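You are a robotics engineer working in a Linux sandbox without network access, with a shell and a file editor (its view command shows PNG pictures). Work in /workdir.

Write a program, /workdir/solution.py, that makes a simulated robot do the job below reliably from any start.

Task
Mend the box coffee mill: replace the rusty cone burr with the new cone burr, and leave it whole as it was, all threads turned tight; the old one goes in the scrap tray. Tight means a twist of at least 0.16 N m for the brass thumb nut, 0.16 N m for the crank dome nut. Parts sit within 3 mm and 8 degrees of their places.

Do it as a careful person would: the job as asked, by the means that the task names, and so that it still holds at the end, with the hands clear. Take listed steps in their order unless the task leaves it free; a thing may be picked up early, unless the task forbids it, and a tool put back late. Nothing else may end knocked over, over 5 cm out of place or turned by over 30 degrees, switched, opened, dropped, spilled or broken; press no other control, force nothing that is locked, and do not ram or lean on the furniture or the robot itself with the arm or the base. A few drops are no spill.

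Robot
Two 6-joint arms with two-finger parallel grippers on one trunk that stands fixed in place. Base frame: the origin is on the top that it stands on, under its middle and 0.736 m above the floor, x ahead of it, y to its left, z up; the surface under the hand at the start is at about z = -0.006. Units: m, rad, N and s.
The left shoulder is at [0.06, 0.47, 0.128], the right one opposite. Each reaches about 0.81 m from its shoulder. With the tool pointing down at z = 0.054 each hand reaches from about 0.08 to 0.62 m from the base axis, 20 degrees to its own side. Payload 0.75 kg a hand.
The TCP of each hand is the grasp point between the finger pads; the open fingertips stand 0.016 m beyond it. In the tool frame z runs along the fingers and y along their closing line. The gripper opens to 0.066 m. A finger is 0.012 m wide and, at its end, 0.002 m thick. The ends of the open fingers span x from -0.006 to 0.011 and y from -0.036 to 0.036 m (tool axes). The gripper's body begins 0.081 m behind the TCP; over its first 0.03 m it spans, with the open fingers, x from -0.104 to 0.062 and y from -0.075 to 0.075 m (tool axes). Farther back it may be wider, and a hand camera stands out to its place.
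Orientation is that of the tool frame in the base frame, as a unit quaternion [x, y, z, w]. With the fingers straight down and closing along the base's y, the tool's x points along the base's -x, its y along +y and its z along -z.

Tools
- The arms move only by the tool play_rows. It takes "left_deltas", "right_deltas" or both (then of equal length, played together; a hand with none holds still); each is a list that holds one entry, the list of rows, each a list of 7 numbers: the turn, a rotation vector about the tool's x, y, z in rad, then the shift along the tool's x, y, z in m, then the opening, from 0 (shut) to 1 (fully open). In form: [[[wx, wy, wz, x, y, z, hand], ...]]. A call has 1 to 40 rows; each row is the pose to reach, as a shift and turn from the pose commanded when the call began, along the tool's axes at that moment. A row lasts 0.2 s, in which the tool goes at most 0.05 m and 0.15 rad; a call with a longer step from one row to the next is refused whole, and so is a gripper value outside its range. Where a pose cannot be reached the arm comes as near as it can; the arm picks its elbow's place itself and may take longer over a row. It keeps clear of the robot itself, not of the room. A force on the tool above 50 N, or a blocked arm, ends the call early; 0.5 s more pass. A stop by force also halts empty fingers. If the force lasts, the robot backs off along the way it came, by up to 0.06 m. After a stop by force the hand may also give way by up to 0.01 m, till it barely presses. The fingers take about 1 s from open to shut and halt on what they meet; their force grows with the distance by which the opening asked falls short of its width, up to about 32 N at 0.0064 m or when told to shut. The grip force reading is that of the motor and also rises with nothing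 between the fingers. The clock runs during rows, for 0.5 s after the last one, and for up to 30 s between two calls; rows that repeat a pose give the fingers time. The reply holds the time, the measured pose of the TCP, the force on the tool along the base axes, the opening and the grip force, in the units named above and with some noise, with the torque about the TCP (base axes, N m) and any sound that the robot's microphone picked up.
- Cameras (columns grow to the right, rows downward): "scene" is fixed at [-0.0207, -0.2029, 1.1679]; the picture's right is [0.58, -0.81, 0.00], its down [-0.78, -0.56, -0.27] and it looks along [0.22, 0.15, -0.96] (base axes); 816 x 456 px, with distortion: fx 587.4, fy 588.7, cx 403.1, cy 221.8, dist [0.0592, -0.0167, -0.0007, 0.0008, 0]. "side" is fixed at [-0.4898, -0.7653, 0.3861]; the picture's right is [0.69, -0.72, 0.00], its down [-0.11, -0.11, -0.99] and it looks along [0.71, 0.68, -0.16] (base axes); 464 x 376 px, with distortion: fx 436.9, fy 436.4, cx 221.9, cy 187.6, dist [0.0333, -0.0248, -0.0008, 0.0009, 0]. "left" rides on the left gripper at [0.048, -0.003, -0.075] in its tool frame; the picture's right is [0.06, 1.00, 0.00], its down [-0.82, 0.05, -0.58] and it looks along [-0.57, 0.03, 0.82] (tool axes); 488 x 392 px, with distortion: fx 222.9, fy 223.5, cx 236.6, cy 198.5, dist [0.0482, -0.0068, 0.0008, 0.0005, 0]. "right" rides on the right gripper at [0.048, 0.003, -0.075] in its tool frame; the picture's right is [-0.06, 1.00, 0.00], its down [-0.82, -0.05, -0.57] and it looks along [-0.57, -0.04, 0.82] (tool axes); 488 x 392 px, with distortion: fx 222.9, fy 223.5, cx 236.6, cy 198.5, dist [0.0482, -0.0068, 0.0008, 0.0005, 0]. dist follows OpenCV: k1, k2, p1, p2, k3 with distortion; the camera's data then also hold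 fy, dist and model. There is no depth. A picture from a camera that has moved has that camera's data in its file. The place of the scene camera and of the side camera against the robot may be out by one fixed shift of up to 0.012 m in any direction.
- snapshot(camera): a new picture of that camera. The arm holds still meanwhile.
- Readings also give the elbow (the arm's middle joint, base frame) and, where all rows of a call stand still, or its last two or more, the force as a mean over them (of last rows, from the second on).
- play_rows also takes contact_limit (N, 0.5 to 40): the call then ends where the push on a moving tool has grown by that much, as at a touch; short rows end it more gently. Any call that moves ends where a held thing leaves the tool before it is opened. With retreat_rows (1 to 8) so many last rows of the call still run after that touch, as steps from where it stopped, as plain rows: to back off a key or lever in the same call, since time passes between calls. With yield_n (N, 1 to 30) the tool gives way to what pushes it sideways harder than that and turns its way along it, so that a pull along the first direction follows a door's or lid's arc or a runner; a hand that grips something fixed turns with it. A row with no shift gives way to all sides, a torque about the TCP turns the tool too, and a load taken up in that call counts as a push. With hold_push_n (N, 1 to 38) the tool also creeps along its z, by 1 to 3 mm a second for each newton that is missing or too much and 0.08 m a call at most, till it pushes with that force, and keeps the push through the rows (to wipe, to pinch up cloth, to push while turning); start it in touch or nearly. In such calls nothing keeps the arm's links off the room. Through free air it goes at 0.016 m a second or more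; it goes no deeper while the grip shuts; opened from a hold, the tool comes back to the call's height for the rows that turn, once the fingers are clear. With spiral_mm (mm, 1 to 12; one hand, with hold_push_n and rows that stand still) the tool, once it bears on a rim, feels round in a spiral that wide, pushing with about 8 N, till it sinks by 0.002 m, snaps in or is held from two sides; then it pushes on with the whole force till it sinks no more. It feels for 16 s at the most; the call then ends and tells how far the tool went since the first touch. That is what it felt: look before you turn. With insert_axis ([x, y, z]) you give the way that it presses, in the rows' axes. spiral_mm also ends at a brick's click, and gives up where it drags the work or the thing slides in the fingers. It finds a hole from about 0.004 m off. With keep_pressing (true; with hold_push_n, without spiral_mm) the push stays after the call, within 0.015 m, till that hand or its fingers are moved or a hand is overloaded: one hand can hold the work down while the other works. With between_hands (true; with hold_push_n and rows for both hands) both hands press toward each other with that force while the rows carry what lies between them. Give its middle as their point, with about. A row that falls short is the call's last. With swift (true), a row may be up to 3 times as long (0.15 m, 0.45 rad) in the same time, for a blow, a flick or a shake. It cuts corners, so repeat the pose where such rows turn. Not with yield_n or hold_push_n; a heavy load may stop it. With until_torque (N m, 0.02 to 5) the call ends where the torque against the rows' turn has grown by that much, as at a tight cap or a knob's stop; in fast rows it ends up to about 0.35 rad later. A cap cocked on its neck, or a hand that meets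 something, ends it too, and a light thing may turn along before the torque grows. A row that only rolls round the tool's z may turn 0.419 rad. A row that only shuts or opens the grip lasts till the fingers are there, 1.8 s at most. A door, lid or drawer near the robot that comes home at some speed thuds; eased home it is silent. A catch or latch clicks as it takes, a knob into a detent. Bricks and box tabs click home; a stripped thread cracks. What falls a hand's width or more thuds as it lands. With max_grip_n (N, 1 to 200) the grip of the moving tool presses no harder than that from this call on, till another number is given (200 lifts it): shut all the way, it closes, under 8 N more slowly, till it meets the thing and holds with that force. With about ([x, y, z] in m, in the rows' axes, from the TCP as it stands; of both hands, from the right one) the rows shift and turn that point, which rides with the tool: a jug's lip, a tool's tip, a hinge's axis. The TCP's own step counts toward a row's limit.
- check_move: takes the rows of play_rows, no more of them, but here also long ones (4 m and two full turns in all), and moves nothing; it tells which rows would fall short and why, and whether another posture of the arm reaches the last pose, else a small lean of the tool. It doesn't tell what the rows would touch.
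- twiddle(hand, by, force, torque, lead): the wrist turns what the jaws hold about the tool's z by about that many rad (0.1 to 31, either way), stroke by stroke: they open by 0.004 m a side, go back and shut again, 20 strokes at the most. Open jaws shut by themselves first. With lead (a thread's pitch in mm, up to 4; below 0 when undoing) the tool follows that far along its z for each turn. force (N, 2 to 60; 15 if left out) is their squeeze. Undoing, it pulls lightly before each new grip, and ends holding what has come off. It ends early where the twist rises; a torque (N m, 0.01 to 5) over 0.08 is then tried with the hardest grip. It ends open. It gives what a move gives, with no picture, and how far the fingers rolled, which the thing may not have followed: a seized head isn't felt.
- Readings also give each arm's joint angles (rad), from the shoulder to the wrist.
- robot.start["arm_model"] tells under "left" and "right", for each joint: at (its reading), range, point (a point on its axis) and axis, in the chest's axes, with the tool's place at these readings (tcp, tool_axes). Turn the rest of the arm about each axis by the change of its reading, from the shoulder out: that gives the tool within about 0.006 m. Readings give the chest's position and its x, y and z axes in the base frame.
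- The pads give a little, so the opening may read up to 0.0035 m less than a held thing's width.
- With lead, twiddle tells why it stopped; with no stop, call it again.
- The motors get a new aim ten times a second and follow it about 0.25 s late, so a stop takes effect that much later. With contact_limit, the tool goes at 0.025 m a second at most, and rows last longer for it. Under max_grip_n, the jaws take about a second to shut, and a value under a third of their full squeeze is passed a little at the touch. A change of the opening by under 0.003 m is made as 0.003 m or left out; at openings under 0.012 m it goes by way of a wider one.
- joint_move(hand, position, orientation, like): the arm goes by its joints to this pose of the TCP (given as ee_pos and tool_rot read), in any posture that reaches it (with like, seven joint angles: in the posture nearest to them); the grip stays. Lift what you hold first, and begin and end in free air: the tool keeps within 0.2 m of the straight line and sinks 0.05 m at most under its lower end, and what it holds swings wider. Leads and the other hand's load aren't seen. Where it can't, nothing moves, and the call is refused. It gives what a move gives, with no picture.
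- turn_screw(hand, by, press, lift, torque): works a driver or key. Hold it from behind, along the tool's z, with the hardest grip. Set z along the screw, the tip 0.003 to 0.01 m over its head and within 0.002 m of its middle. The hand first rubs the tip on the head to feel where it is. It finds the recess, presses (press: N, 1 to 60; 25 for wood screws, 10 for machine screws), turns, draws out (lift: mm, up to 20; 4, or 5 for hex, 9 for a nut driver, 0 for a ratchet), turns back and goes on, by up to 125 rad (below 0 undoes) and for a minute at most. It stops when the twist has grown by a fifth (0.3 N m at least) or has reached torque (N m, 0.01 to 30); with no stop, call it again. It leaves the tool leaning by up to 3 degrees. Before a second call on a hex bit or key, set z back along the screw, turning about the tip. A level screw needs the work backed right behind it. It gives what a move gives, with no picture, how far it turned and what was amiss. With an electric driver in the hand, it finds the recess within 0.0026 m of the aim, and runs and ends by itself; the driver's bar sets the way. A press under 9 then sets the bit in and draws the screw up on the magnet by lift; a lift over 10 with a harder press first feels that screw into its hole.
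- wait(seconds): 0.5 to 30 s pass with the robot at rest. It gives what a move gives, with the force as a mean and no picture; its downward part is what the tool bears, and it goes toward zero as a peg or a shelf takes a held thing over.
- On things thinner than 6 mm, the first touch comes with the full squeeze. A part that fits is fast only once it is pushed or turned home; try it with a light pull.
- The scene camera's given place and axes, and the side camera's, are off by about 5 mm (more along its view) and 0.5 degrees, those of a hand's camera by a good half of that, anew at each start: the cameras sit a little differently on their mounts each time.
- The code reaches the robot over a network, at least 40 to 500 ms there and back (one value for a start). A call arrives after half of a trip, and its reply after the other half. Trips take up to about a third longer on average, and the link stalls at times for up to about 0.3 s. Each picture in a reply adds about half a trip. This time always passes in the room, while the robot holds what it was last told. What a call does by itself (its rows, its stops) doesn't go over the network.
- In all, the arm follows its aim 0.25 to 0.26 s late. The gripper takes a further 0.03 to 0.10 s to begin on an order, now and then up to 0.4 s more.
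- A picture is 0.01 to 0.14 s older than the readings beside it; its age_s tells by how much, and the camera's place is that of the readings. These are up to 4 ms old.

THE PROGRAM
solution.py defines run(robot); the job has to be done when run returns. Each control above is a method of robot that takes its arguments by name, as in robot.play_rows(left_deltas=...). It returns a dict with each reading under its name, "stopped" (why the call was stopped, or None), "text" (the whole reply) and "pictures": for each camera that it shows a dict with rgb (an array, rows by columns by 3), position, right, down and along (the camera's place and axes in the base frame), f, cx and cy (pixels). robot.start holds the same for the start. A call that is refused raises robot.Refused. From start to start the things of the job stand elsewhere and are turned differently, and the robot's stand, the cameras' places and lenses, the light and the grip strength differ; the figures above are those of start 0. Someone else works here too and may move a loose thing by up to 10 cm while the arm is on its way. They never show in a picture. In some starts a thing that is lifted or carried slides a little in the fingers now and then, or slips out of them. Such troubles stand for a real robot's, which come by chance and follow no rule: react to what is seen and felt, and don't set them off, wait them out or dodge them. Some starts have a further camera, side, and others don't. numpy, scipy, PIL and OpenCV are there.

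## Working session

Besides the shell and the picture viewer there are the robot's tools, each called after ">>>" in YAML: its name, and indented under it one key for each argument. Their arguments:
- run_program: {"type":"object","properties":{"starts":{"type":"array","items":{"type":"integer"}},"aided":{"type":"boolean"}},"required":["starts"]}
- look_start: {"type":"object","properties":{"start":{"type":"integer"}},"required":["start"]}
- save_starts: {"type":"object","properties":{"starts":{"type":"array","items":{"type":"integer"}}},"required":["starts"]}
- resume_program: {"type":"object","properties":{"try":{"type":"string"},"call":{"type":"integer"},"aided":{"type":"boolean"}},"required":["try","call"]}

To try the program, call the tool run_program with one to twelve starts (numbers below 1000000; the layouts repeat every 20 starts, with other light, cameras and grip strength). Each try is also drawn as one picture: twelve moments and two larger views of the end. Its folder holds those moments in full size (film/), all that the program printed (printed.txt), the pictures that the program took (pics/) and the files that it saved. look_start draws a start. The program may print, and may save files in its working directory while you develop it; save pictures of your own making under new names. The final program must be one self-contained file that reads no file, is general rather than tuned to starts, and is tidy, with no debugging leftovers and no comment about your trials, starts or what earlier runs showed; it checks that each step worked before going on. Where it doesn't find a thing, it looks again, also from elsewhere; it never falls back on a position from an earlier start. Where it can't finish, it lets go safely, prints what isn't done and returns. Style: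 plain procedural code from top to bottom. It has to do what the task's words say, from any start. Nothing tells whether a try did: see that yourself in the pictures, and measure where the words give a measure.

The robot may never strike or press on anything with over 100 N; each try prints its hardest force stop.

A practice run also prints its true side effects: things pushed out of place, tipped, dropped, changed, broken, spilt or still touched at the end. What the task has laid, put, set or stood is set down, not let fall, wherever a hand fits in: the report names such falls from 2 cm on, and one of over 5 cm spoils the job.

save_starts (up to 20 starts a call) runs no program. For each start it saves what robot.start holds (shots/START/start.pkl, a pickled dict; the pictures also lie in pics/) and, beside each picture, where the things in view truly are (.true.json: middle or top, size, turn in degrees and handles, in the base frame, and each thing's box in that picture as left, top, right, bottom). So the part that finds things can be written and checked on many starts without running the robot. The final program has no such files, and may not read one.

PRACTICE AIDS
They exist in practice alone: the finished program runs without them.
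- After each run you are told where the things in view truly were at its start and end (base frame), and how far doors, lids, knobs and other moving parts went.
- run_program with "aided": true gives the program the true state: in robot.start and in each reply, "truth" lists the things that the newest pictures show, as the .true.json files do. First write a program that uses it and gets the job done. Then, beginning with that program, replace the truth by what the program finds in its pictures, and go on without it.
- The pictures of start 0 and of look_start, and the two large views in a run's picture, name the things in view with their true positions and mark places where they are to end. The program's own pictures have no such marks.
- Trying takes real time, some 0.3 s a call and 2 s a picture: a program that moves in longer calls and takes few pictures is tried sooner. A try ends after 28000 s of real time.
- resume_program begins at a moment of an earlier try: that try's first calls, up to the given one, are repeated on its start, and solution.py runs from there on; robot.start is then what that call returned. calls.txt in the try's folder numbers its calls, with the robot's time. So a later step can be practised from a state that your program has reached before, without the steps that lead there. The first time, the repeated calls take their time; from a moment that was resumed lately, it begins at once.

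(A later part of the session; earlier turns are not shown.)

```bash
cd /workdir && cat src/30_fit.py
```

```text
# ---------------------------------------------------------------- fitting outlines to a picture

def to_pixels(pic, xy):
    k1, k2, p1, p2, k3 = pic.get("dist", np.zeros(5))
    x, y = xy[..., 0], xy[..., 1]
    r2 = np.minimum(x * x + y * y, 3.0)
    gain = 1 + r2 * (k1 + r2 * (k2 + r2 * k3))
    u = x * gain + 2 * p1 * x * y + p2 * (r2 + 2 * x * x)
    v = y * gain + 2 * p2 * x * y + p1 * (r2 + 2 * y * y)
    return np.stack([pic["f"] * u + pic["cx"], pic.get("fy", pic["f"]) * v + pic["cy"]], -1)


def project(pic, points):
    """Pixels of points given in the camera's frame."""
    return to_pixels(pic, points[..., :2] / np.maximum(points[..., 2:], 1e-3))


def placed(shape, T, scale):
    """Each solid of a shape with its maps to and from the frame that T is given in."""
    maps = [T @ np.diag([scale * MM] * 3 + [1]) @ solid["frame"] for solid in shape]
    return [(solid, out, np.linalg.inv(out)) for solid, out in zip(shape, maps)]


def hit_lathe(profile, eye, rays):
    (r0, z0), (r1, z1) = profile[:-1].T, profile[1:].T
    flat = z1 == z0
    flare = np.where(flat, 0, (r1 - r0) / (z1 - z0))
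    r_eye, dz = r0 + flare * (eye[2] - z0), rays[:, 2:]
    a = (rays[:, :2] ** 2).sum(1)[:, None] - (flare * dz) ** 2
    b = (rays[:, :2] @ eye[:2])[:, None] - r_eye * flare * dz
    root = np.sqrt(b * b - a * (eye[:2] @ eye[:2] - r_eye ** 2))
    t = (z0 - eye[2]) / dz
    r = np.hypot(eye[0] + t * rays[:, :1], eye[1] + t * rays[:, 1:2])
    depth = np.where(flat & ((r - r0) * (r - r1) <= 0) & (t > 0), t, np.inf)
    for t in ((-b - root) / a, (-b + root) / a):
        z = eye[2] + t * dz
        depth = np.minimum(depth, np.where(~flat & ((z - z0) * (z - z1) <= 0) & (t > 0), t, np.inf))
    return depth.min(1)


def hit_block(solid, eye, rays, depth):
    rounding = solid["rounding"]
    if not rounding:
        return depth
    for _ in range(12):
        at = eye + depth[:, None] * rays
        core = np.clip(at, solid["low"] + rounding, solid["high"] - rounding)
        gap = np.linalg.norm(at - core, axis=1) - rounding
        depth = depth + gap / np.linalg.norm(rays, axis=1)
    return np.where(gap < 0.1, depth, np.inf)


def cast(solids, xy):
    """Depth and stuff of what each of the camera's rays meets first."""
    view = np.c_[xy, np.ones(len(xy))]
    depth, stuff = np.full(len(xy), 9.0), np.full(len(xy), ROOM)
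    with np.errstate(all="ignore"):
        for solid, _, back in solids:
            eye, rays = back[:3, 3], view @ back[:3, :3].T
            a, b = (solid["low"] - eye) / rays, (solid["high"] - eye) / rays
            enter, leave = np.minimum(a, b).max(1), np.maximum(a, b).min(1)
            some = np.flatnonzero((enter < leave) & (leave > 0) & (enter < depth))
            if not len(some):
                continue
            if "profile" in solid:
                t = hit_lathe(solid["profile"], eye, rays[some])
            else:
                t = hit_block(solid, eye, rays[some], enter[some])
            nearer = t < depth[some]
            depth[some[nearer]], stuff[some[nearer]] = t[nearer], solid["stuff"]
    return depth, stuff


def along_line(a, b, step):
    """Rows of (point, tangent) along a straight edge."""
    length = np.linalg.norm(b - a)
    count = int(length / step + 0.5)
    share = (np.arange(count) + 0.5) / max(count, 1)
    return np.c_[a + np.outer(share, b - a), np.tile((b - a) / length, (count, 1))]


def lathe_outline(profile, eye, step):
    rows = []
    for r, z in profile[profile[:, 0] > 0]:
        angle = np.linspace(0, 2 * np.pi, int(2 * np.pi * r / step) + 3, endpoint=False)
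        c, s = np.cos(angle), np.sin(angle)
        rows.append(np.c_[r * c, r * s, z + 0 * c, -s, c, 0 * c])
    for (r0, z0), (r1, z1) in zip(profile[:-1], profile[1:]):
        if z1 > z0:
            graze = (r0 + (r1 - r0) / (z1 - z0) * (eye[2] - z0)) / max(np.hypot(*eye[:2]), 1e-6)
            for side in (1, -1) if abs(graze) < 1 else ():
                angle = np.arctan2(eye[1], eye[0]) + side * np.arccos(graze)
                c, s = np.cos(angle), np.sin(angle)
                rows.append(along_line(np.array([r0 * c, r0 * s, z0]), np.array([r1 * c, r1 * s, z1]), step))
    return np.vstack(rows)


def block_outline(solid, eye, step):
    rows, rounding = [np.zeros((0, 6))], solid["rounding"]
    ends = np.array([solid["low"] + rounding, solid["high"] - rounding])
    for i, j, k in ((0, 1, 2), (1, 2, 0), (2, 0, 1)):
        for side_j, side_k in ((0, 0), (0, 1), (1, 0), (1, 1)):
            edge = ends.copy()
            edge[:, j], edge[:, k] = ends[side_j, j], ends[side_k, k]
            if rounding:
                sight = eye - edge[0]
                normal = np.array([-sight[k], sight[j]]) / np.hypot(sight[j], sight[k])
                normal *= np.sign(normal[0] * (side_j - 0.5))
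                if normal[1] * (side_k - 0.5) <= 0:
                    continue
                edge[:, [j, k]] += rounding * normal
            rows.append(along_line(edge[0], edge[1], step))
    return np.vstack(rows)


def visible_edges(pic, solids, others):
    """Points on the edges that should show, their normals in the picture and the stuff on either side."""
    points, tangents = [], []
    for solid, out, back in solids:
        eye = back[:3, 3]
        step = pic["spacing"] * np.linalg.norm(eye - (solid["low"] + solid["high"]) / 2) / pic["f"]
        rows = lathe_outline(solid["profile"], eye, step) if "profile" in solid else block_outline(solid, eye, step)
        points.append(apply(out, rows[:, :3]))
        tangents.append(rows[:, 3:] @ out[:3, :3].T)
    points, tangents = np.vstack(points), np.vstack(tangents)
    uv = np.round(project(pic, points)).astype(int)
    shown = (points[:, 2] > 0.02) & (uv > 2).all(1) & (uv < np.array(pic["hidden"].shape[::-1]) - 3).all(1)
    shown[shown] = pic["hidden"][uv[shown, 1], uv[shown, 0]] == 0
    points, normals = points[shown], normals_in_picture(points[shown], tangents[shown])
    beside = points[:, :2] / points[:, 2:] + np.array([-2.2, -0.4, 0.4, 2.2])[:, None, None] * normals / pic["f"]
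    depth, stuff = (x.reshape(4, -1) for x in cast(solids + others, beside.reshape(-1, 2)))
    behind = depth[1:3] / points[:, 2] - 1
    shown = (behind.max(0) > -0.008) & (np.abs(behind).min(0) < 0.048)
    shown &= (stuff[0] == stuff[1]) & (stuff[2] == stuff[3])
    weight = np.where(stuff[1] != stuff[2], 1.0, np.where(np.abs(behind[0] - behind[1]) > 0.03, 0.5, 0.35))
    return dict(points=points[shown], normals=normals[shown], sides=stuff[1:3, shown], weight=weight[shown])


def normals_in_picture(points, tangents):
    run = tangents[:, :2] - points[:, :2] / points[:, 2:] * tangents[:, 2:]
    return np.c_[run[:, 1], -run[:, 0]] / (np.linalg.norm(run, axis=1)[:, None] + 1e-12)


def tones(rgb):
    total = np.maximum(rgb.sum(-1), 0) + 24
    return np.stack([(rgb[..., 0] - rgb[..., 1]) / total, (rgb[..., 1] - rgb[..., 2]) / total, np.log(total)], -1)


def likeness(tone, stuff):
    """How well tones (0 to 1) suit a stuff."""
    misfit = (((tone - TONES[stuff, 0]) / TONES[stuff, 1]) ** 2).sum(-1)
    return np.exp(-0.5 * np.maximum(misfit - 3, 0))


def probe(pic, edges, reach):
    """Offsets (pixels) and strengths of the steps in colour across each edge, in half-pixel columns."""
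    points, normals, (minus, plus) = edges["points"], edges["normals"], edges["sides"][:, :, None]
    offsets = np.arange(-2 * reach - 4, 2 * reach + 5) * 0.5
    colour = 0
    for aside in (-1.2, 1.2, 0):
        shift = offsets[None, :, None] * normals[:, None] + aside * (normals[:, ::-1] * (-1, 1))[:, None]
        uv = to_pixels(pic, (points[:, :2] / points[:, 2:])[:, None] + shift / pic["f"]).astype(np.float32)
        colour = colour + cv2.remap(pic["soft"], uv, None, cv2.INTER_CUBIC, borderMode=cv2.BORDER_REPLICATE) / 3
    free = cv2.remap(pic["hidden"], uv, None, cv2.INTER_NEAREST, borderValue=1)[:, 4:-4] == 0
    tone = tones(colour)
    suits = free * likeness(tone[:, :-8], minus) * likeness(tone[:, 8:], plus)
    change = TONES[plus, 0] - TONES[minus, 0]
    way = change / (TONES[plus, 1] ** 2 + TONES[minus, 1] ** 2)
    due, got = (way * change).sum(2), (way * (tone[:, 8:] - tone[:, :-8])).sum(2)
    suits *= np.where(due > 1, np.clip(got / (0.4 * due + 1e-9), 0, 1), 1)
    steepness = np.linalg.norm(colour[:, 5:-3] - colour[:, 3:-5], axis=2)
    a, b, c = steepness[:, :-2], steepness[:, 1:-1], steepness[:, 2:]
    peak = (b > a) & (b >= c)
    above_grain = np.maximum(b - 1.5, 0)
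    return (offsets[5:-5] + peak * 0.25 * (a - c) / np.minimum(a - 2 * b + c, -1e-6),
            peak * suits[:, 1:-1] * above_grain / (above_grain + 4))


def search(strength, weight, slopes, spread, prior, so_far, blur):
    """A coarse random search for the small twist that puts most edges on steps in colour."""
    rng = np.random.default_rng(0)
    some = rng.permutation(len(slopes))[:350]
    strength, weight, slopes = strength[some].astype(np.float32), weight[some], slopes[some]
    best = np.zeros((1, 6))
    while True:
        table = cv2.GaussianBlur(strength, (int(blur * 6) * 2 + 1, 1), 2 * blur) * 5 * blur
        table = np.minimum(table, 0.8) * weight[:, None] / weight.sum()
        table[:, [0, -1]] = 0
        tries = np.repeat(best, 1500 // len(best), 0)
        tries = np.vstack([best, tries + rng.multivariate_normal(np.zeros(6), spread, len(tries))])
        columns = np.clip(np.round(2 * tries @ slopes.T).astype(int) + table.shape[1] // 2, 0, table.shape[1] - 1)
        merit = table[np.arange(len(table)), columns].sum(1)
        merit -= 0.003 * ((tries + so_far) @ prior * (tries + so_far)).sum(1)
        best = tries[np.argsort(-merit)[:30]]
        if blur <= 1.2:
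            return best[0]
        spread, blur = 0.5 * np.cov(best.T) + 0.03 * spread, max(0.6 * blur, 1.2)


def fit(pic, edges_at, guess, spread):
    """Fits a body's pose in the camera's frame. Gives the twist from the guess, its
    information matrix and the share of the outline that was found."""
    prior, T, reach = np.linalg.inv(spread), guess, None
    for turn in range(4):
        edges = edges_at(T)
        points, normals, weight = edges["points"], edges["normals"], edges["weight"]
        if weight.sum() < 8:
            return np.zeros(6), np.zeros((6, 6)), 0.0
        pull = np.c_[normals, -(normals * points[:, :2]).sum(1) / points[:, 2]] * pic["f"] / points[:, 2:] @ T[:3, :3]
        slopes = np.c_[np.cross(apply(inv(T), points), pull), pull]
        last = reach == 4
        if reach is None:
            reach = int(np.clip(3 * np.percentile(np.sqrt((slopes @ spread * slopes).sum(1)), 90), 4, 60))
        else:
            reach = max(4, reach // 4)
        offsets, strength = probe(pic, edges, reach)
        so_far, step = twist(inv(guess) @ T), np.zeros(6)
        if reach > 4:
            step = search(strength, weight, slopes, spread * 0.06 ** turn, prior, so_far, reach / 5)
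        for slack in (2, 1.5, 1, 0.8, 0.7, 0.7):
            misses = offsets - (slopes @ step)[:, None]
            chosen = np.arange(len(points)), (strength * np.exp(-0.5 * (misses / (1.5 * slack)) ** 2)).argmax(1)
            found = weight * strength[chosen] * np.exp(-0.5 * (misses[chosen] / slack) ** 2)
            info = slopes.T @ (slopes * found[:, None])
            step = step + np.linalg.solve(info + prior, slopes.T @ (found * misses[chosen]) - prior @ (so_far + step))
        T = T @ untwist(step)
        if last:
            break
    pic.setdefault("marks", []).append((apply(T @ inv(T @ inv(untwist(step))), points), found / weight))  #DEV
    return twist(inv(guess) @ T), info, found.sum() / weight.sum()
```

```bash
cd /workdir && cat src/40_state.py src/50_move.py
```

```text
# ---------------------------------------------------------------- the arms' geometry

STRAIGHTEST_ELBOW = 0.5


def make_arm(start, hand):
    model, chest = start["arm_model"][hand], np.round(start["chest position"], 3)
    used = [i for i, axis in enumerate(model["axis"]) if np.linalg.norm(axis) > 0.5]
    arm = SimpleNamespace(used=used, opening=1.0, strain=np.zeros(6), holds=None)
    arm.zero, arm.range = np.array(model["at"])[used], np.array(model["range"])[used]
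    arm.points, arm.axes = np.array(model["point"])[used] + chest, np.array(model["axis"])[used]
    arm.axes /= np.linalg.norm(arm.axes, axis=1)[:, None]
    arm.home = from_axes(model["tool_axes"], model["tcp"] + chest)
    arm.q, arm.width = arm.zero.copy(), start[hand + "_gripper_width"]
    arm.wrist = apply(inv(arm.home), arm.points[4])
    stretched = forward(arm, np.array([0, 0, STRAIGHTEST_ELBOW, 0, 0, 0]))[2]
    arm.span = np.linalg.norm(stretched[4] - stretched[1])
    return arm


def forward(arm, q):
    """The tool's pose, its Jacobian (tool axes) and the joints' places."""
    T, axes, points = np.eye(4), [], []
    for axis, point, angle in zip(arm.axes, arm.points, q - arm.zero):
        axes.append(T[:3, :3] @ axis)
        points.append(apply(T, point))
        joint = pose(turn=axis * angle)
        joint[:3, 3] = point - joint[:3, :3] @ point
        T = T @ joint
    T, axes, points = T @ arm.home, np.array(axes), np.array(points)
    return T, np.c_[axes @ T[:3, :3], np.cross(axes, T[:3, 3] - points) @ T[:3, :3]].T, points


def inverse(arm, T, q):
    """Joint angles near q for a tool pose, and whether the arm can take them."""
    for _ in range(20):
        now, slopes, _ = forward(arm, q)
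        miss = twist(inv(now) @ T)
        if np.abs(miss).max() < 1e-5:
            break
        step = np.linalg.solve(slopes.T @ slopes + 1e-6 * np.eye(6), slopes.T @ miss)
        q = q + step * min(1, 0.5 / np.abs(step).max())
    inside = (q > arm.range[:, 0] + (0.1, 0.05, 0.25, 0.1, 0.05, 0.1)) & (q < arm.range[:, 1] - (0.1, 0.05, 0.1, 0.1, 0.02, 0.1))
    return q, np.abs(miss).max() < 1e-4 and inside.all()


def camera_pose(pic):
    return from_axes([pic["right"], pic["down"], pic["along"]], pic["position"])


# ---------------------------------------------------------------- what is known, and how well

def make_world(robot):
    """Every frame has a parent, a pose in that parent and six rows of the covariance."""
    w = SimpleNamespace(robot=robot, parent={}, local={}, seated=set(SEATS) - {"new burr"}, scale=1.0)
    w.arms = {hand: make_arm(robot.start, hand) for hand in HANDS}
    w.errors = {hand + kind: np.zeros(6) for hand in HANDS for kind in (" joints", " slack")}
    names = ["scale", "table", "scene camera", "left camera", "right camera", *SHAPES, *w.errors]
    w.rows = {name: slice(6 * i, 6 * i + 6) for i, name in enumerate(names)}
    w.cov = np.zeros((6 * len(names),) * 2)
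    loosen(w, "scale", [0.04, 0, 0, 0, 0, 0])
    attach(w, "table", None, pose((0, 0, -0.004)), doubt(0, 0, 0, 5))
    for part in w.seated:
        w.parent[part], w.local[part] = "mill", SEATS[part]
    attach(w, "scene camera", None, camera_pose(robot.start["pictures"]["scene"]), doubt(0.5, 0.5, 7, 10))
    for hand, arm in w.arms.items():
        loosen(w, hand + " joints", np.array([1.5, 0.7, 0.7, 3, 2, 3]) * DEG)
        seen_from = camera_pose(robot.start["pictures"][hand])
        arm.mount = inv(arm.home) @ seen_from
        attach(w, hand + " camera", hand, seen_from, doubt(0.3, 0.3, 3, 3))
    return w


def imagined(w):
    """A copy to try a guess on."""
    return SimpleNamespace(**dict(vars(w), parent=dict(w.parent), local=dict(w.local), seated=set(w.seated),
                                  errors=dict(w.errors), cov=w.cov.copy()))


def doubt(tilt, yaw, across, height):
    """Standard deviations of a pose, from degrees and millimetres."""
    return np.array([tilt * DEG, tilt * DEG, yaw * DEG, across * MM, across * MM, height * MM])


def loosen(w, name, sigmas):
    w.cov[w.rows[name], w.rows[name]] += np.diag(np.square(sigmas))


def forget(w, name):
    w.cov[w.rows[name], :] = w.cov[:, w.rows[name]] = 0


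def attach(w, name, parent, T, sigmas):
    """From now on the frame rides with the parent; T is its pose in the base frame."""
    local = inv(where(w, parent)) @ T
    if parent == "mill":
        local[:3, 3] /= w.scale
    w.parent[name], w.local[name] = parent, local
    w.seated.discard(name)
    forget(w, name)
    loosen(w, name, sigmas)


def true_joints(w, hand):
    return w.arms[hand].q + w.errors[hand + " joints"] + w.errors[hand + " slack"]


def sized(w, T):
    return pose(T[:3, 3] * (w.scale - 1)) @ T


def where(w, name):
    """The best guess of a frame's true pose in the base frame."""
    if name is None:
        return np.eye(4)
    if name in HANDS:
        return forward(w.arms[name], true_joints(w, name))[0]
    parent = w.parent[name]
    return where(w, parent) @ (sized(w, w.local[name]) if parent == "mill" else w.local[name])


def seat_of(w, part):
    return where(w, "mill") @ sized(w, SEATS[part])


def located(w):
    """The things whose places are known."""
    return [name for name in SHAPES if w.parent.get(name) in (*HANDS, *w.parent)]


def sensitivity(w, name, camera):
    """How the pose of a frame, seen from a camera, changes with each row of the state."""
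    slopes, back = np.zeros((6, len(w.cov))), inv(where(w, name))
    for frame, sign in ((name, 1), (camera, -1)):
        while frame is not None:
            carry = sign * adjoint(back @ where(w, frame))
            if frame in HANDS:
                carry = carry @ forward(w.arms[frame], true_joints(w, frame))[1]
                slopes[:, w.rows[frame + " joints"]] += carry
                slopes[:, w.rows[frame + " slack"]] += carry
                break
            slopes[:, w.rows[frame]] += carry
            frame = w.parent[frame]
    if name not in HANDS:
        origin = where(w, "mill" if w.parent[name] == "mill" else name)[:3, 3]
        slopes[3:, w.rows["scale"].start] = back[:3, :3] @ (where(w, camera)[:3, 3] - origin)
    return slopes


def learn(w, slopes, spread, step, info):
    """The Kalman update for one fitted pose."""
    gain = w.cov @ slopes.T
    change = gain @ np.linalg.solve(spread, step)
    w.cov -= gain @ info @ np.linalg.inv(np.eye(6) + spread @ info) @ gain.T
    w.cov = (w.cov + w.cov.T) / 2
    w.scale *= 1 + change[w.rows["scale"].start]
    for name in w.local:
        w.local[name] = w.local[name] @ untwist(change[w.rows[name]])
    for name in w.errors:
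        w.errors[name] = w.errors[name] + change[w.rows[name]]


# ---------------------------------------------------------------- looking

def finger_outlines(w, hand):
    return [(FINGER + (0, w.arms[hand].width / 2, 0)) * (1, side, 1) for side in (-1, 1)]


def hand_balls(tool, opening):
    """Balls (centre, radius) that stand for the gripper."""
    centres = HAND_BALLS[:, :3] + np.outer(HAND_BALLS[:, 4], (0, opening / 2, 0))
    return np.c_[apply(tool, centres), HAND_BALLS[:, 3]]


def prepare(w, camera, pic):
    pic = dict(pic, camera=camera + " camera", hidden=np.zeros(pic["rgb"].shape[:2], np.uint8))
    pic["soft"] = cv2.GaussianBlur(pic["rgb"].astype(np.float32), (0, 0), 0.7)
    pic["spacing"] = 3.0 if camera in HANDS else 1.5
    if camera in HANDS:
        arm = w.arms[camera]
        arm.q = inverse(arm, camera_pose(pic) @ inv(arm.mount), arm.q)[0]
        for outline in finger_outlines(w, camera):
            uv = project(pic, apply(inv(w.local[pic["camera"]]), outline))
            uv = np.vstack([uv, (uv[-1, 0], 2000), (uv[0, 0], 2000)])
            cv2.fillPoly(pic["hidden"], [np.round(uv).astype(np.int32)], 1)
        pic["hidden"] = cv2.dilate(pic["hidden"], np.ones((7, 7), np.uint8))
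    else:
        for hand, arm in w.arms.items():
            tool, _, joints = forward(arm, true_joints(w, hand))
            balls = np.vstack([np.c_[np.linspace(a, b, 9), [0.06] * 9] for a, b in zip(joints, joints[1:])]
                              + [hand_balls(tool, arm.width) + (0, 0, 0, 0.012)])
            centres = apply(inv(where(w, pic["camera"])), balls[:, :3])
            for (u, v), radius in zip(project(pic, centres), pic["f"] * balls[:, 3] / centres[:, 2]):
                cv2.circle(pic["hidden"], (int(u), int(v)), int(radius), 1, -1)
    return pic


def snapshot(w, camera):
    return prepare(w, camera, w.robot.snapshot(camera=camera)["pictures"][camera])


def match(w, pic, name):
    """Fits one body (the mill with all that is seated on it) without believing it yet."""
    to_camera = inv(where(w, pic["camera"]))
    group = [name] + (sorted(w.seated) if name == "mill" else [])
    members = [(SHAPES[part], inv(where(w, name)) @ where(w, part)) for part in group]
    others = [solid for part in located(w) if part not in group
              for solid in placed(SHAPES[part], to_camera @ where(w, part), w.scale)]

    def edges_at(T):
        return visible_edges(pic, [s for shape, at in members for s in placed(shape, T @ at, w.scale)], others)

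    slopes = sensitivity(w, name, pic["camera"])
    spread = slopes @ w.cov @ slopes.T + np.diag(doubt(0.15, 0.1, 0.15, 0.25) ** 2)
    step, info, share = fit(pic, edges_at, to_camera @ where(w, name), spread)
    return SimpleNamespace(update=(slopes, spread, step, info), share=share)


def track(w, pic, name, creep, jump, least=0.3):
    """Measures a body that has most likely stayed within creep, but may have jumped."""
    fits = []
    for sigmas in (creep, jump):
        guess = imagined(w)
        loosen(guess, name, sigmas)
        fits.append(match(guess, pic, name))
    jumped = fits[1].share > fits[0].share + 0.08
    found = fits[int(jumped)]
    if found.share >= least:
        loosen(w, name, jump if jumped else creep)
        learn(w, *found.update)
    _tracked(w, pic, name, fits, jumped, found.share >= least)  #DEV
    return found.share >= least


def calibrate_camera(w, hand):
    """Finds how the hand's camera sits from the outlines of its fingers."""
    pic = snapshot(w, hand)
    pic["hidden"][:] = 0
    rows = []
    for side, outline in zip((1, -1), finger_outlines(w, hand)):
        for i in (2, 4, 5):
            rows.append(along_line(outline[i], outline[i + 1], 1.2 * MM)[1:-1] * (1, 1, 1, side, side, side))
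    rows = np.vstack(rows)

    def edges_at(T):
        points = apply(T, rows[:, :3])
        return dict(points=points, normals=normals_in_picture(points, rows[:, 3:] @ T[:3, :3].T),
                    sides=np.repeat([[IRON], [ROOM]], len(rows), 1), weight=np.ones(len(rows)))

    slopes = sensitivity(w, hand, pic["camera"])
    spread = slopes @ w.cov @ slopes.T + np.diag(doubt(0.1, 0.1, 0.15, 0.15) ** 2)
    step, info, share = fit(pic, edges_at, inv(w.local[pic["camera"]]), spread)
    if share > 0.4:
        learn(w, slopes, spread, step, info)
    return share > 0.4


# ---------------------------------------------------------------- moving

JOINT_SLACK = np.array([0.06, 0.06, 0.08, 0.15, 0.2, 0.15]) * DEG
REST = {"left": pointing_down((0.24, 0.44, 0.32), 0), "right": pointing_down((0.24, -0.44, 0.32), 0)}


def take_readings(w, reply):
    for hand, arm in w.arms.items():
        T = pose(reply[hand + "_ee_pos"], Rotation.from_quat(reply[hand + "_tool_rot"]).as_rotvec())
        q = inverse(arm, T, np.array(reply[hand + "_joint angles"])[arm.used])[0]
        kept = np.exp(-np.abs(q - arm.q).max() / 0.3)
        rows = w.rows[hand + " slack"]
        w.errors[hand + " slack"] *= kept
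        w.cov[rows, :] *= kept
        w.cov[:, rows] *= kept
        loosen(w, hand + " slack", JOINT_SLACK * np.sqrt(1 - kept ** 2))
        arm.q, arm.width = q, reply[hand + "_gripper_width"]


def dead_band(arm, q):
    """How far each joint's command has to lead before it overcomes the friction."""
    reach = np.hypot(*(forward(arm, q)[0][:2, 3] - arm.points[0, :2]))
    return np.array([2.5, 26 * reach, 6.5, 3, 3.5, 2.5]) * 1e-3


def commanded(arm, q, strain):
    """The pose to command for the joints to rest at q; strain is each joint's lead, in dead bands."""
    return forward(arm, q + dead_band(arm, q) * (strain - (0, 1, 1.4, 0, 0, 0)))[0]


def felt_strain(arm, force):
    """The shoulder's and the elbow's strain, from the force that their motors' torque shows at the wrist."""
    T, slopes, _ = forward(arm, arm.q)
    force = T[:3, :3].T @ force
    torque = -slopes.T @ np.r_[np.cross(arm.wrist, force), force]
    return (0.007 * torque / dead_band(arm, arm.q))[1:3] + (0.35, 0.1)


def send(w, hand, rows, **options):
    """Plays rows; tells whether a stop that was asked for ended them."""
    arm = w.arms[hand]
    reply = w.robot.play_rows(**{hand + "_deltas": [np.array(rows).tolist()]}, **options)
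    take_readings(w, reply)
    arm.twist = -where(w, hand)[:3, 2] @ reply[hand + "_ft_torque"]
    felt = felt_strain(arm, reply[hand + "_ft_force"])
    margin = np.array([1, 2]) * (0 if reply["stopped"] or "hold_push_n" in options else 0.6 if arm.holds else 0.25)
    arm.strain[1:3] = np.clip(arm.strain[1:3], felt - margin, felt + margin)
    if reply["stopped"] and not {"until_torque", "spiral_mm"} & set(options):
        raise Trouble(reply["stopped"])
    return bool(reply["stopped"])


def play(w, hand, joints, **options):
    """Takes the arm through true joint angles, allowing for its errors and friction."""
    arm = w.arms[hand]
    for first in range(0, len(joints), 30):
        before, rows = true_joints(w, hand), []
        error, back = before - arm.q, inv(commanded(arm, arm.q, arm.strain))
        strain = np.zeros(6)
        for q in joints[first:first + 30]:
            strain, before = np.clip(strain + (q - before) / 0.004, -1, 1), q
            last = untwist(rows[-1][:6]) if rows else np.eye(4)
            rows += [[*twist(T), arm.opening] for T in between(last, back @ commanded(arm, q - error, strain), 0.048, 0.14)]
        arm.strain = strain
        send(w, hand, rows, **options)


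def between(a, b, step=0.028, turn=0.1):
    """Poses along the straight way from a to b, without a."""
    spin, shift = twist(inv(a) @ b)[:3], b[:3, 3] - a[:3, 3]
    count = int(max(np.linalg.norm(shift) / step, np.linalg.norm(spin) / turn)) + 1
    return [pose(shift * i / count) @ a @ pose(turn=spin * i / count) for i in range(1, count + 1)]


def posture(arm, T, q=None):
    """Joint angles for a pose, and how far the fingers had to lean outward to get there."""
    out = T[:2, 3] - arm.points[0, :2]
    bearing = np.arctan2(out[1], out[0])
    if q is None:
        q = np.array([bearing, 0.2, 1.3, 0, 1.6, wrap(bearing - heading_of(T))])
    tips = pose(apply(T, (0, 0, TIP)))
    for lean in np.array([0, 1, 2, 3, 4, 6, 8, 11, 14, 18, 22, 28, 35, 45]) * DEG:
        leant = tips @ pose(turn=lean * np.array([np.sin(bearing), -np.cos(bearing), 0])) @ inv(tips) @ T
        if np.linalg.norm(apply(leant, arm.wrist) - arm.points[1]) < arm.span:
            break
    q, possible = inverse(arm, leant, q)
    return q, lean if possible else np.inf


def joints_along(arm, q, poses):
    joints = [q]
    for T in poses:
        joints.append(posture(arm, T, joints[-1])[0])
    return joints[1:]


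def move(w, hand, T, step=0.028, turn=0.1, **options):
    play(w, hand, joints_along(w.arms[hand], true_joints(w, hand), between(where(w, hand), T, step, turn)), **options)


def travel(w, hand, T):
    """Rises above the mill, swings over with the arm drawn in, and comes down to T."""
    other = HANDS[hand == "left"]
    if T is not REST[hand] and np.linalg.norm(where(w, other)[:2, 3] - REST[other][:2, 3]) > 0.08:
        travel(w, other, REST[other])
    arm, now = w.arms[hand], where(w, hand)
    hang = now[2, 3] - where(w, arm.holds)[2, 3] if arm.holds else TIP
    height = (0.205 if w.parent.get("crank", "mill") == "mill" else 0.19) * w.scale + 0.015 + hang
    up = [true_joints(w, hand)]
    up += joints_along(arm, up[0], between(now, raised(now, max(height - now[2, 3], 0))))
    down = [posture(arm, T)[0]]
    down += joints_along(arm, down[0], between(T, raised(T, max(height - T[2, 3], 0))))
    change = down[-1] - up[-1]
    distance = np.linalg.norm(T[:2, 3] - now[:2, 3])
    share = np.linspace(0, 1, int(max(distance / 0.02, abs(change[5]) / 0.08)) + 2)[1:-1, None]
    across = up[-1] + change * (1 - np.cos(np.pi * share)) / 2
    drawn_in = (posture(arm, REST[hand])[0] - across) * (0, 1, 1, 1, 1, 0)
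    play(w, hand, up[1:] + list(across + min(distance, 0.4) * np.sin(np.pi * share) * drawn_in) + down[::-1])


def nudge(w, hand, T, point, level=1.5 * MM, rows=1, **options):
    """Brings a point (tool axes) to where it would be with the tool at T, if possible by the wrist alone."""
    q = true_joints(w, hand)
    now, slopes, _ = forward(w.arms[hand], q)
    carry = adjoint(pose(-apply(now, point)) @ now)
    slopes, miss = carry @ slopes, carry @ twist(inv(now) @ T)
    joints, aims = ([3, 4, 5], [2, 3, 4]) if abs(miss[5]) < level else ([1, 3, 4, 5], [2, 3, 4, 5])
    step = np.zeros(6)
    step[joints] = np.linalg.solve(slopes[np.ix_(aims, joints)], miss[aims])
    if np.hypot(*(miss - slopes @ step)[:2]) > 1.2 * DEG or np.abs(step).max() > 0.05:
        step = posture(w.arms[hand], T, q)[0] - q
    play(w, hand, [q + step] * rows, **options)


def in_place(w, hand, steps, **options):
    """Rolls the wrist and works the fingers, by (angle, opening) pairs, while the rest of the arm
    stands still. A positive angle is clockwise seen from above."""
    arm, eased, rows = w.arms[hand], np.eye(4), []
    if abs(arm.strain[1]) > 0.7:
        eased = inv(commanded(arm, arm.q, arm.strain)) @ commanded(arm, arm.q, np.zeros(6))
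        arm.strain, rows = np.zeros(6), [[*twist(eased), arm.opening]]
    rows += [[*twist(eased @ pose(turn=(0, 0, angle))), width / FULL_OPENING] for angle, width in steps]
    arm.opening = rows[-1][6]
    return send(w, hand, rows, **options)


def grip(w, hand, width):
    in_place(w, hand, [(0, width)] * 2)
    return w.arms[hand].width
```

```bash
cd /workdir && cat src/60_find.py src/70_plan.py
```

```text
# ---------------------------------------------------------------- finding things on the table

CELL = 2 * MM
GRID = np.stack(np.meshgrid(np.arange(-0.16, 0.68, CELL), np.arange(-0.7, 0.8, CELL), indexing="ij"), -1)

# The round patch that gives a thing away from above: stuff, radius, place (mm), and the turns to try (degrees).
PATCHES = {
    "mill": (WOOD, 80, (0, 0, 70), range(0, 360, 15)),
    "tray": (BLUE, 48, (0, 0, 15), range(0, 180, 20)),
    "rusty burr": (RUST, 15, (0, 0, 18), [0]),
    "new burr": (MIRROR, 15, (0, 0, 0), [0]),
    "ring burr": (MIRROR, 26, (0, 0, 0), [0]),
    "hopper": (RED, 39, (0, 0, 55), range(0, 180, 20)),
    "near thumb nut": (BRASS, 13, (0, 0, 12), [0]),
    "far thumb nut": (BRASS, 13, (0, 0, 12), [0]),
    "crank": (BEECH, 13, (90, 0, 28), range(0, 360, 15)),
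    "dome nut": (MIRROR, 13, (0, 0, 0), [0]),
}


def cell_of(points):
    index = np.round((np.asarray(points)[..., :2] - GRID[0, 0]) / CELL).astype(int)
    return tuple(np.moveaxis(np.clip(index, 0, np.array(GRID.shape[:2]) - 1), -1, 0))


def blurred(cells, radius):
    return cv2.GaussianBlur(cells.astype(np.float32), (0, 0), radius / CELL)


def distance_to(cells):
    return cv2.distanceTransform((~cells).astype(np.uint8), cv2.DIST_L2, 5) * CELL


def from_above(w, pic, height):
    """The tones of a picture laid out on a level above the table, and the cells that it shows."""
    level = np.full(GRID.shape[:2], where(w, "table")[2, 3] + height)
    points = apply(inv(where(w, pic["camera"])), np.dstack([GRID, level]))
    uv = project(pic, points).astype(np.float32)
    hidden = cv2.remap(pic["hidden"], uv, None, cv2.INTER_NEAREST, borderValue=1)
    colour = cv2.remap(pic["soft"], uv, None, cv2.INTER_LINEAR, borderMode=cv2.BORDER_REPLICATE)
    return tones(colour), (hidden == 0) & (points[..., 2] > 0.03)


def bare_table(w, pic):
    """The cells where a picture shows nothing but the table (smooth regions of its tone), and that tone."""
    tone, shown = from_above(w, pic, 0)
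    steepness = np.linalg.norm(np.gradient(blurred(tone * (3, 3, 1), 2.5 * MM), axis=(0, 1)), axis=(0, 3))
    eye = where(w, pic["camera"])[:2, 3] if w.parent[pic["camera"]] else (0.15, 0)
    near = shown & (np.linalg.norm(GRID - eye, axis=2) < 0.3)
    smooth = shown & (steepness < 0.01 + 2 * np.percentile(steepness[near], 30))
    usual = np.median(tone[near & smooth & (likeness(tone, ROOM) > 0.5)], axis=0)
    count, labels, stats, _ = cv2.connectedComponentsWithStats((distance_to(~smooth) > 5 * MM).astype(np.uint8))
    regions = [i for i in range(1, count) if stats[i, cv2.CC_STAT_AREA] > 2000
               and (np.abs(np.median(tone[labels == i], axis=0) - usual) < (0.025, 0.025, 0.45)).all()]
    return distance_to(np.isin(labels, regions)) < 7 * MM, usual


def bulky(bare):
    """The cells under large things, which are taken to be tall too."""
    return distance_to(distance_to(bare) > 0.062) < 0.064


def likely_places(w, pic, name, region):
    """Where a picture shows lone patches of a thing's stuff and size, with their merits, the best first."""
    stuff, radius, place, _ = PATCHES[name]
    tone, shown = from_above(w, pic, place[2] * MM)
    bare, usual = bare_table(w, pic)

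    def around(cells, distance):
        shifts = np.round(distance * MM / CELL * np.exp(1j * np.arange(0, 360, 15) * DEG))
        return np.mean([np.roll(cells, (int(s.real), int(s.imag)), (0, 1)) for s in shifts], axis=0)

    if stuff == MIRROR:
        grey = (np.abs(tone - usual * (0.6, 0.6, 1)) < (0.06, 0.06, 0.6)).all(2)
        merit = blurred(grey & shown & ~bare, 0.7 * radius * MM) ** 2 * around(bare, radius + 16)
    else:
        suits = np.maximum(likeness(tone, stuff), likeness(tone, RED) * (name == "mill"))
        merit = blurred(suits * shown * ~bare, 0.6 * radius * MM)
        merit *= (1 - 0.8 * around(merit, 1.9 * radius)) * (blurred(bare, 0.08) > 0.1)
    merit *= region
    places, least = [], max(0.15, 0.5 * merit.max())
    while len(places) < 4 and merit.max() > least:
        best = np.unravel_index(merit.argmax(), merit.shape)
        places.append((merit[best], GRID[best]))
        merit[np.linalg.norm(GRID - GRID[best], axis=2) < 2 * radius * MM] = 0
    return places


def stand(w, name, T, sigmas):
    """Notes that a thing stands upright on the table, under the pose T."""
    attach(w, name, "table", upright((*T[:2, 3], where(w, "table")[2, 3]), yaw_of(T)), sigmas)


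def sightings(w, pic, name, region):
    """Upright poses in which a picture may show a thing, with their merits, the best first."""
    _, _, place, turns = PATCHES[name]
    found = []
    for merit, spot in likely_places(w, pic, name, region):
        fits = []
        for turn in turns:
            guess = imagined(w)
            stand(guess, name, upright((*spot, 0), turn * DEG) @ pose(-np.array(place) * MM),
                  doubt(0, 6, 6, 0) if len(turns) > 1 else doubt(0, 0, 3, 0))
            seen = match(guess, pic, name)
            learn(guess, *seen.update)
            fits.append((merit * seen.share, where(guess, name)))
        found.append(max(fits, key=lambda pair: pair[0]))
    return sorted(found, key=lambda pair: -pair[0])


# ---------------------------------------------------------------- choosing hands, grips and places

NUTS = ("dome nut", "near thumb nut", "far thumb nut")
PUT_BACK_UNTURNED = ("ring burr", "hopper", "crank")
STROKE = 1.6  # rad that the wrist rolls in one stroke on a nut
MAST_RADIUS = 0.022
CLUTTER_HEIGHT = 0.08

# In millimetres: where the fingertips go, the opening on the way there, the width
# that they close on, and how far above its seat the part is clear of the mill.
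GRIPS = {part: SimpleNamespace(tips=np.array(tips) * MM, opening=opening * MM, width=width * MM, clear=clear * MM)
         for part, tips, opening, width, clear in [
    ("dome nut", (0, 0, 5), 36, 23.5, 10.2),
    ("crank", (0, 0, 2.5), 34, 21.3, 22.2),
    ("near thumb nut", (0, 0, 5.5), 34, 23.5, 11.7),
    ("far thumb nut", (0, 0, 5.5), 34, 23.5, 11.7),
    ("hopper", (-33.7, 0, 52.5), 20, 4, 96),
    ("ring burr", (0, 0, 9), 66, 50, 92.2),
    ("rusty burr", (0, 0, 21), 40, 21.3, 92.2),
    ("new burr", (0, 0, 21), 40, 21.3, 92.2)]}


def ways_to_grip(w, part):
    """Tool poses in the part's frame."""
    sides = {"hopper": [(-90, 13), (90, -13)], "crank": [(0, 0), (180, 0)]}.get(part, [(0, 0)])
    return [pointing_down(GRIPS[part].tips * w.scale, heading * DEG, ahead * DEG, aside * DEG) @ pose((-1.5 * MM, 0, -TIP))
            for heading, aside in sides for ahead in ([0] if part in (*NUTS, "crank") else [0, 10, -10, 20])]


def turns_round(count):
    return [upright((0, 0, 0), 2 * np.pi * i / count) for i in range(count)]


def symmetries(part):
    return turns_round({"hopper": 2, "crank": 1}.get(part, 24))


def map_table(w, pic):
    """Notes how far each cell is from anything at all, from unknown things, and from tall unknown things."""
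    bare, _ = bare_table(w, pic)
    to_camera = inv(where(w, pic["camera"]))
    known = [solid for name in located(w)
             for solid in placed(SHAPES[name], to_camera @ where(w, name), w.scale)]
    rays = apply(to_camera @ where(w, "table"), np.c_[GRID[~bare], np.zeros((~bare).sum())])
    covered = np.zeros_like(bare)
    covered[~bare] = cast(known, rays[:, :2] / rays[:, 2:])[1] != ROOM
    unknown = ~bare & (distance_to(covered) > 0.022)
    tall = bulky(~unknown)
    w.room, w.to_unknown, w.to_tall = distance_to(~bare), distance_to(unknown), distance_to(tall) - distance_to(~tall)


def clearance(w, balls, part):
    """How far balls stay from the camera's mast and from all things but one part."""
    centres, cells = balls[..., :3], cell_of(balls)
    gap = np.minimum(np.linalg.norm(centres[..., :2], axis=-1) - MAST_RADIUS, w.to_tall[cells] + 0.1 * centres[..., 2])
    gap = np.minimum(gap, np.hypot(w.to_unknown[cells], np.maximum(centres[..., 2] - CLUTTER_HEIGHT, 0)))
    for name in located(w):
        if name != part:
            for solid, _, back in placed(SHAPES[name], where(w, name), w.scale):
                points = apply(back, centres)
                if "profile" in solid:
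                    points[..., 0], points[..., 1] = np.hypot(points[..., 0], points[..., 1]), 0
                outside = points - np.clip(points, solid["low"], solid["high"])
                gap = np.minimum(gap, np.linalg.norm(outside, axis=-1) * MM * w.scale)
    return gap - balls[..., 3]


def crowding(w, balls, part):
    return np.exp(1.5 - np.maximum(clearance(w, balls, part), -0.05) / 0.015).sum(-1)


def awkwardness(w, hand, part, at, grasp):
    """The cost of holding a part at a pose, with the lift and the twists that go with that."""
    tools, arm = [at @ grasp], w.arms[hand]
    if at[2, 3] > 0.05:
        tools.append(raised(at, GRIPS[part].clear * w.scale) @ grasp)
        if part in (*NUTS, "new burr"):
            tools += [at @ upright((0, 0, 0), side * STROKE / 2) @ grasp for side in (-1, 1)]
    costs = []
    for T in tools:
        q, lean = posture(arm, T)
        strain = 0.5 * lean / DEG + 6 * max(0.9 - q[2], 0) + 0.1 * q[5] ** 2 + 3 * tilt_of(T @ np.diag([1, -1, -1, 1]))
        costs.append(strain + crowding(w, hand_balls(T, GRIPS[part].opening), part))
    return np.mean(costs)


def free_spots(w, hand, part, grasp):
    """A few of the roomiest poses on the table for a part that the hand holds."""
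    arm, spots = w.arms[hand], GRID[::8, ::8][w.room[::8, ::8] > 0.02]
    out = spots - arm.points[0, :2]
    near = np.abs(np.linalg.norm(out, axis=1) - 0.36) < 0.14
    spots, out = np.c_[spots[near], np.zeros((near.sum(), 2))], out[near]
    detour = 3 * np.linalg.norm(spots[:, :2] - where(w, "mill")[:2, 3], axis=1) + 3 * np.linalg.norm(out, axis=1)
    length, radius = {"hopper": ((-0.06, 0.06), 0.04), "crank": ((0, 0.09), 0.015),
                      "ring burr": ((0, 0), 0.028)}.get(part, ((0, 0), 0.015))
    best = []
    for turn in turns_round(12) if len(spots) else []:
        at = raised(turn, where(w, "table")[2, 3])
        footprint = spots[:, None] + np.c_[apply(at, np.outer(np.linspace(*length, 4), (1, 0, 0))), [radius] * 4]
        room = np.minimum(w.room[cell_of(footprint)] - radius, clearance(w, footprint, part)).min(1)
        cost = np.exp(3 - room / 0.015) + crowding(w, spots[:, None] + hand_balls(at @ grasp, GRIPS[part].opening), part)
        cost += detour + 0.3 * wrap(np.arctan2(out[:, 1], out[:, 0]) - heading_of(at @ grasp)) ** 2
        best.append((cost.min(), pose(spots[cost.argmin(), :3]) @ at))
    return sorted(best, key=lambda pair: pair[0])[:3]


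def best_goal(w, hand, part, grasp, place):
    """The cheapest pose, with its cost, in which to put a part on the "mill", the "tray" or the "table"."""
    if place == "table":
        goals = free_spots(w, hand, part, grasp)
    else:
        middle = seat_of(w, part) if place == "mill" else raised(where(w, "tray"), 3.5 * MM)
        goals = [(0, middle @ turn) for turn in turns_round(1 if part in PUT_BACK_UNTURNED else 24)]
    costs = [(extra + awkwardness(w, hand, part, at, grasp), at) for extra, at in goals]
    return min(costs, key=lambda pair: pair[0], default=(np.inf, None))


def choose_grip(w, part, place):
    """The hand and the grasp that suit both where a part is and where it is to go."""
    options = []
    for hand in HANDS:
        for way in ways_to_grip(w, part):
            picks = sorted([(awkwardness(w, hand, part, where(w, part), turn @ way), turn @ way)
                            for turn in symmetries(part)], key=lambda pair: pair[0])
            for here, grasp in picks if place == "mill" and part in PUT_BACK_UNTURNED else picks[:1]:
                options.append((here + best_goal(w, hand, part, grasp, place)[0], hand, grasp))
    cost, hand, grasp = min(options, key=lambda option: option[0])
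    L("plan", part, place, hand, f"cost {cost:.1f} other {min(o[0] for o in options if o[1] != hand):.1f} heading {heading_of(where(w, part) @ grasp)/DEG:.0f} lean {180-tilt_of(grasp)/DEG:.0f}", posture(w.arms[hand], where(w, part) @ grasp))  #DEV
    if not np.isfinite(cost):
        raise Trouble(f"neither hand can take the {part} to the {place}")
    return hand, grasp
```

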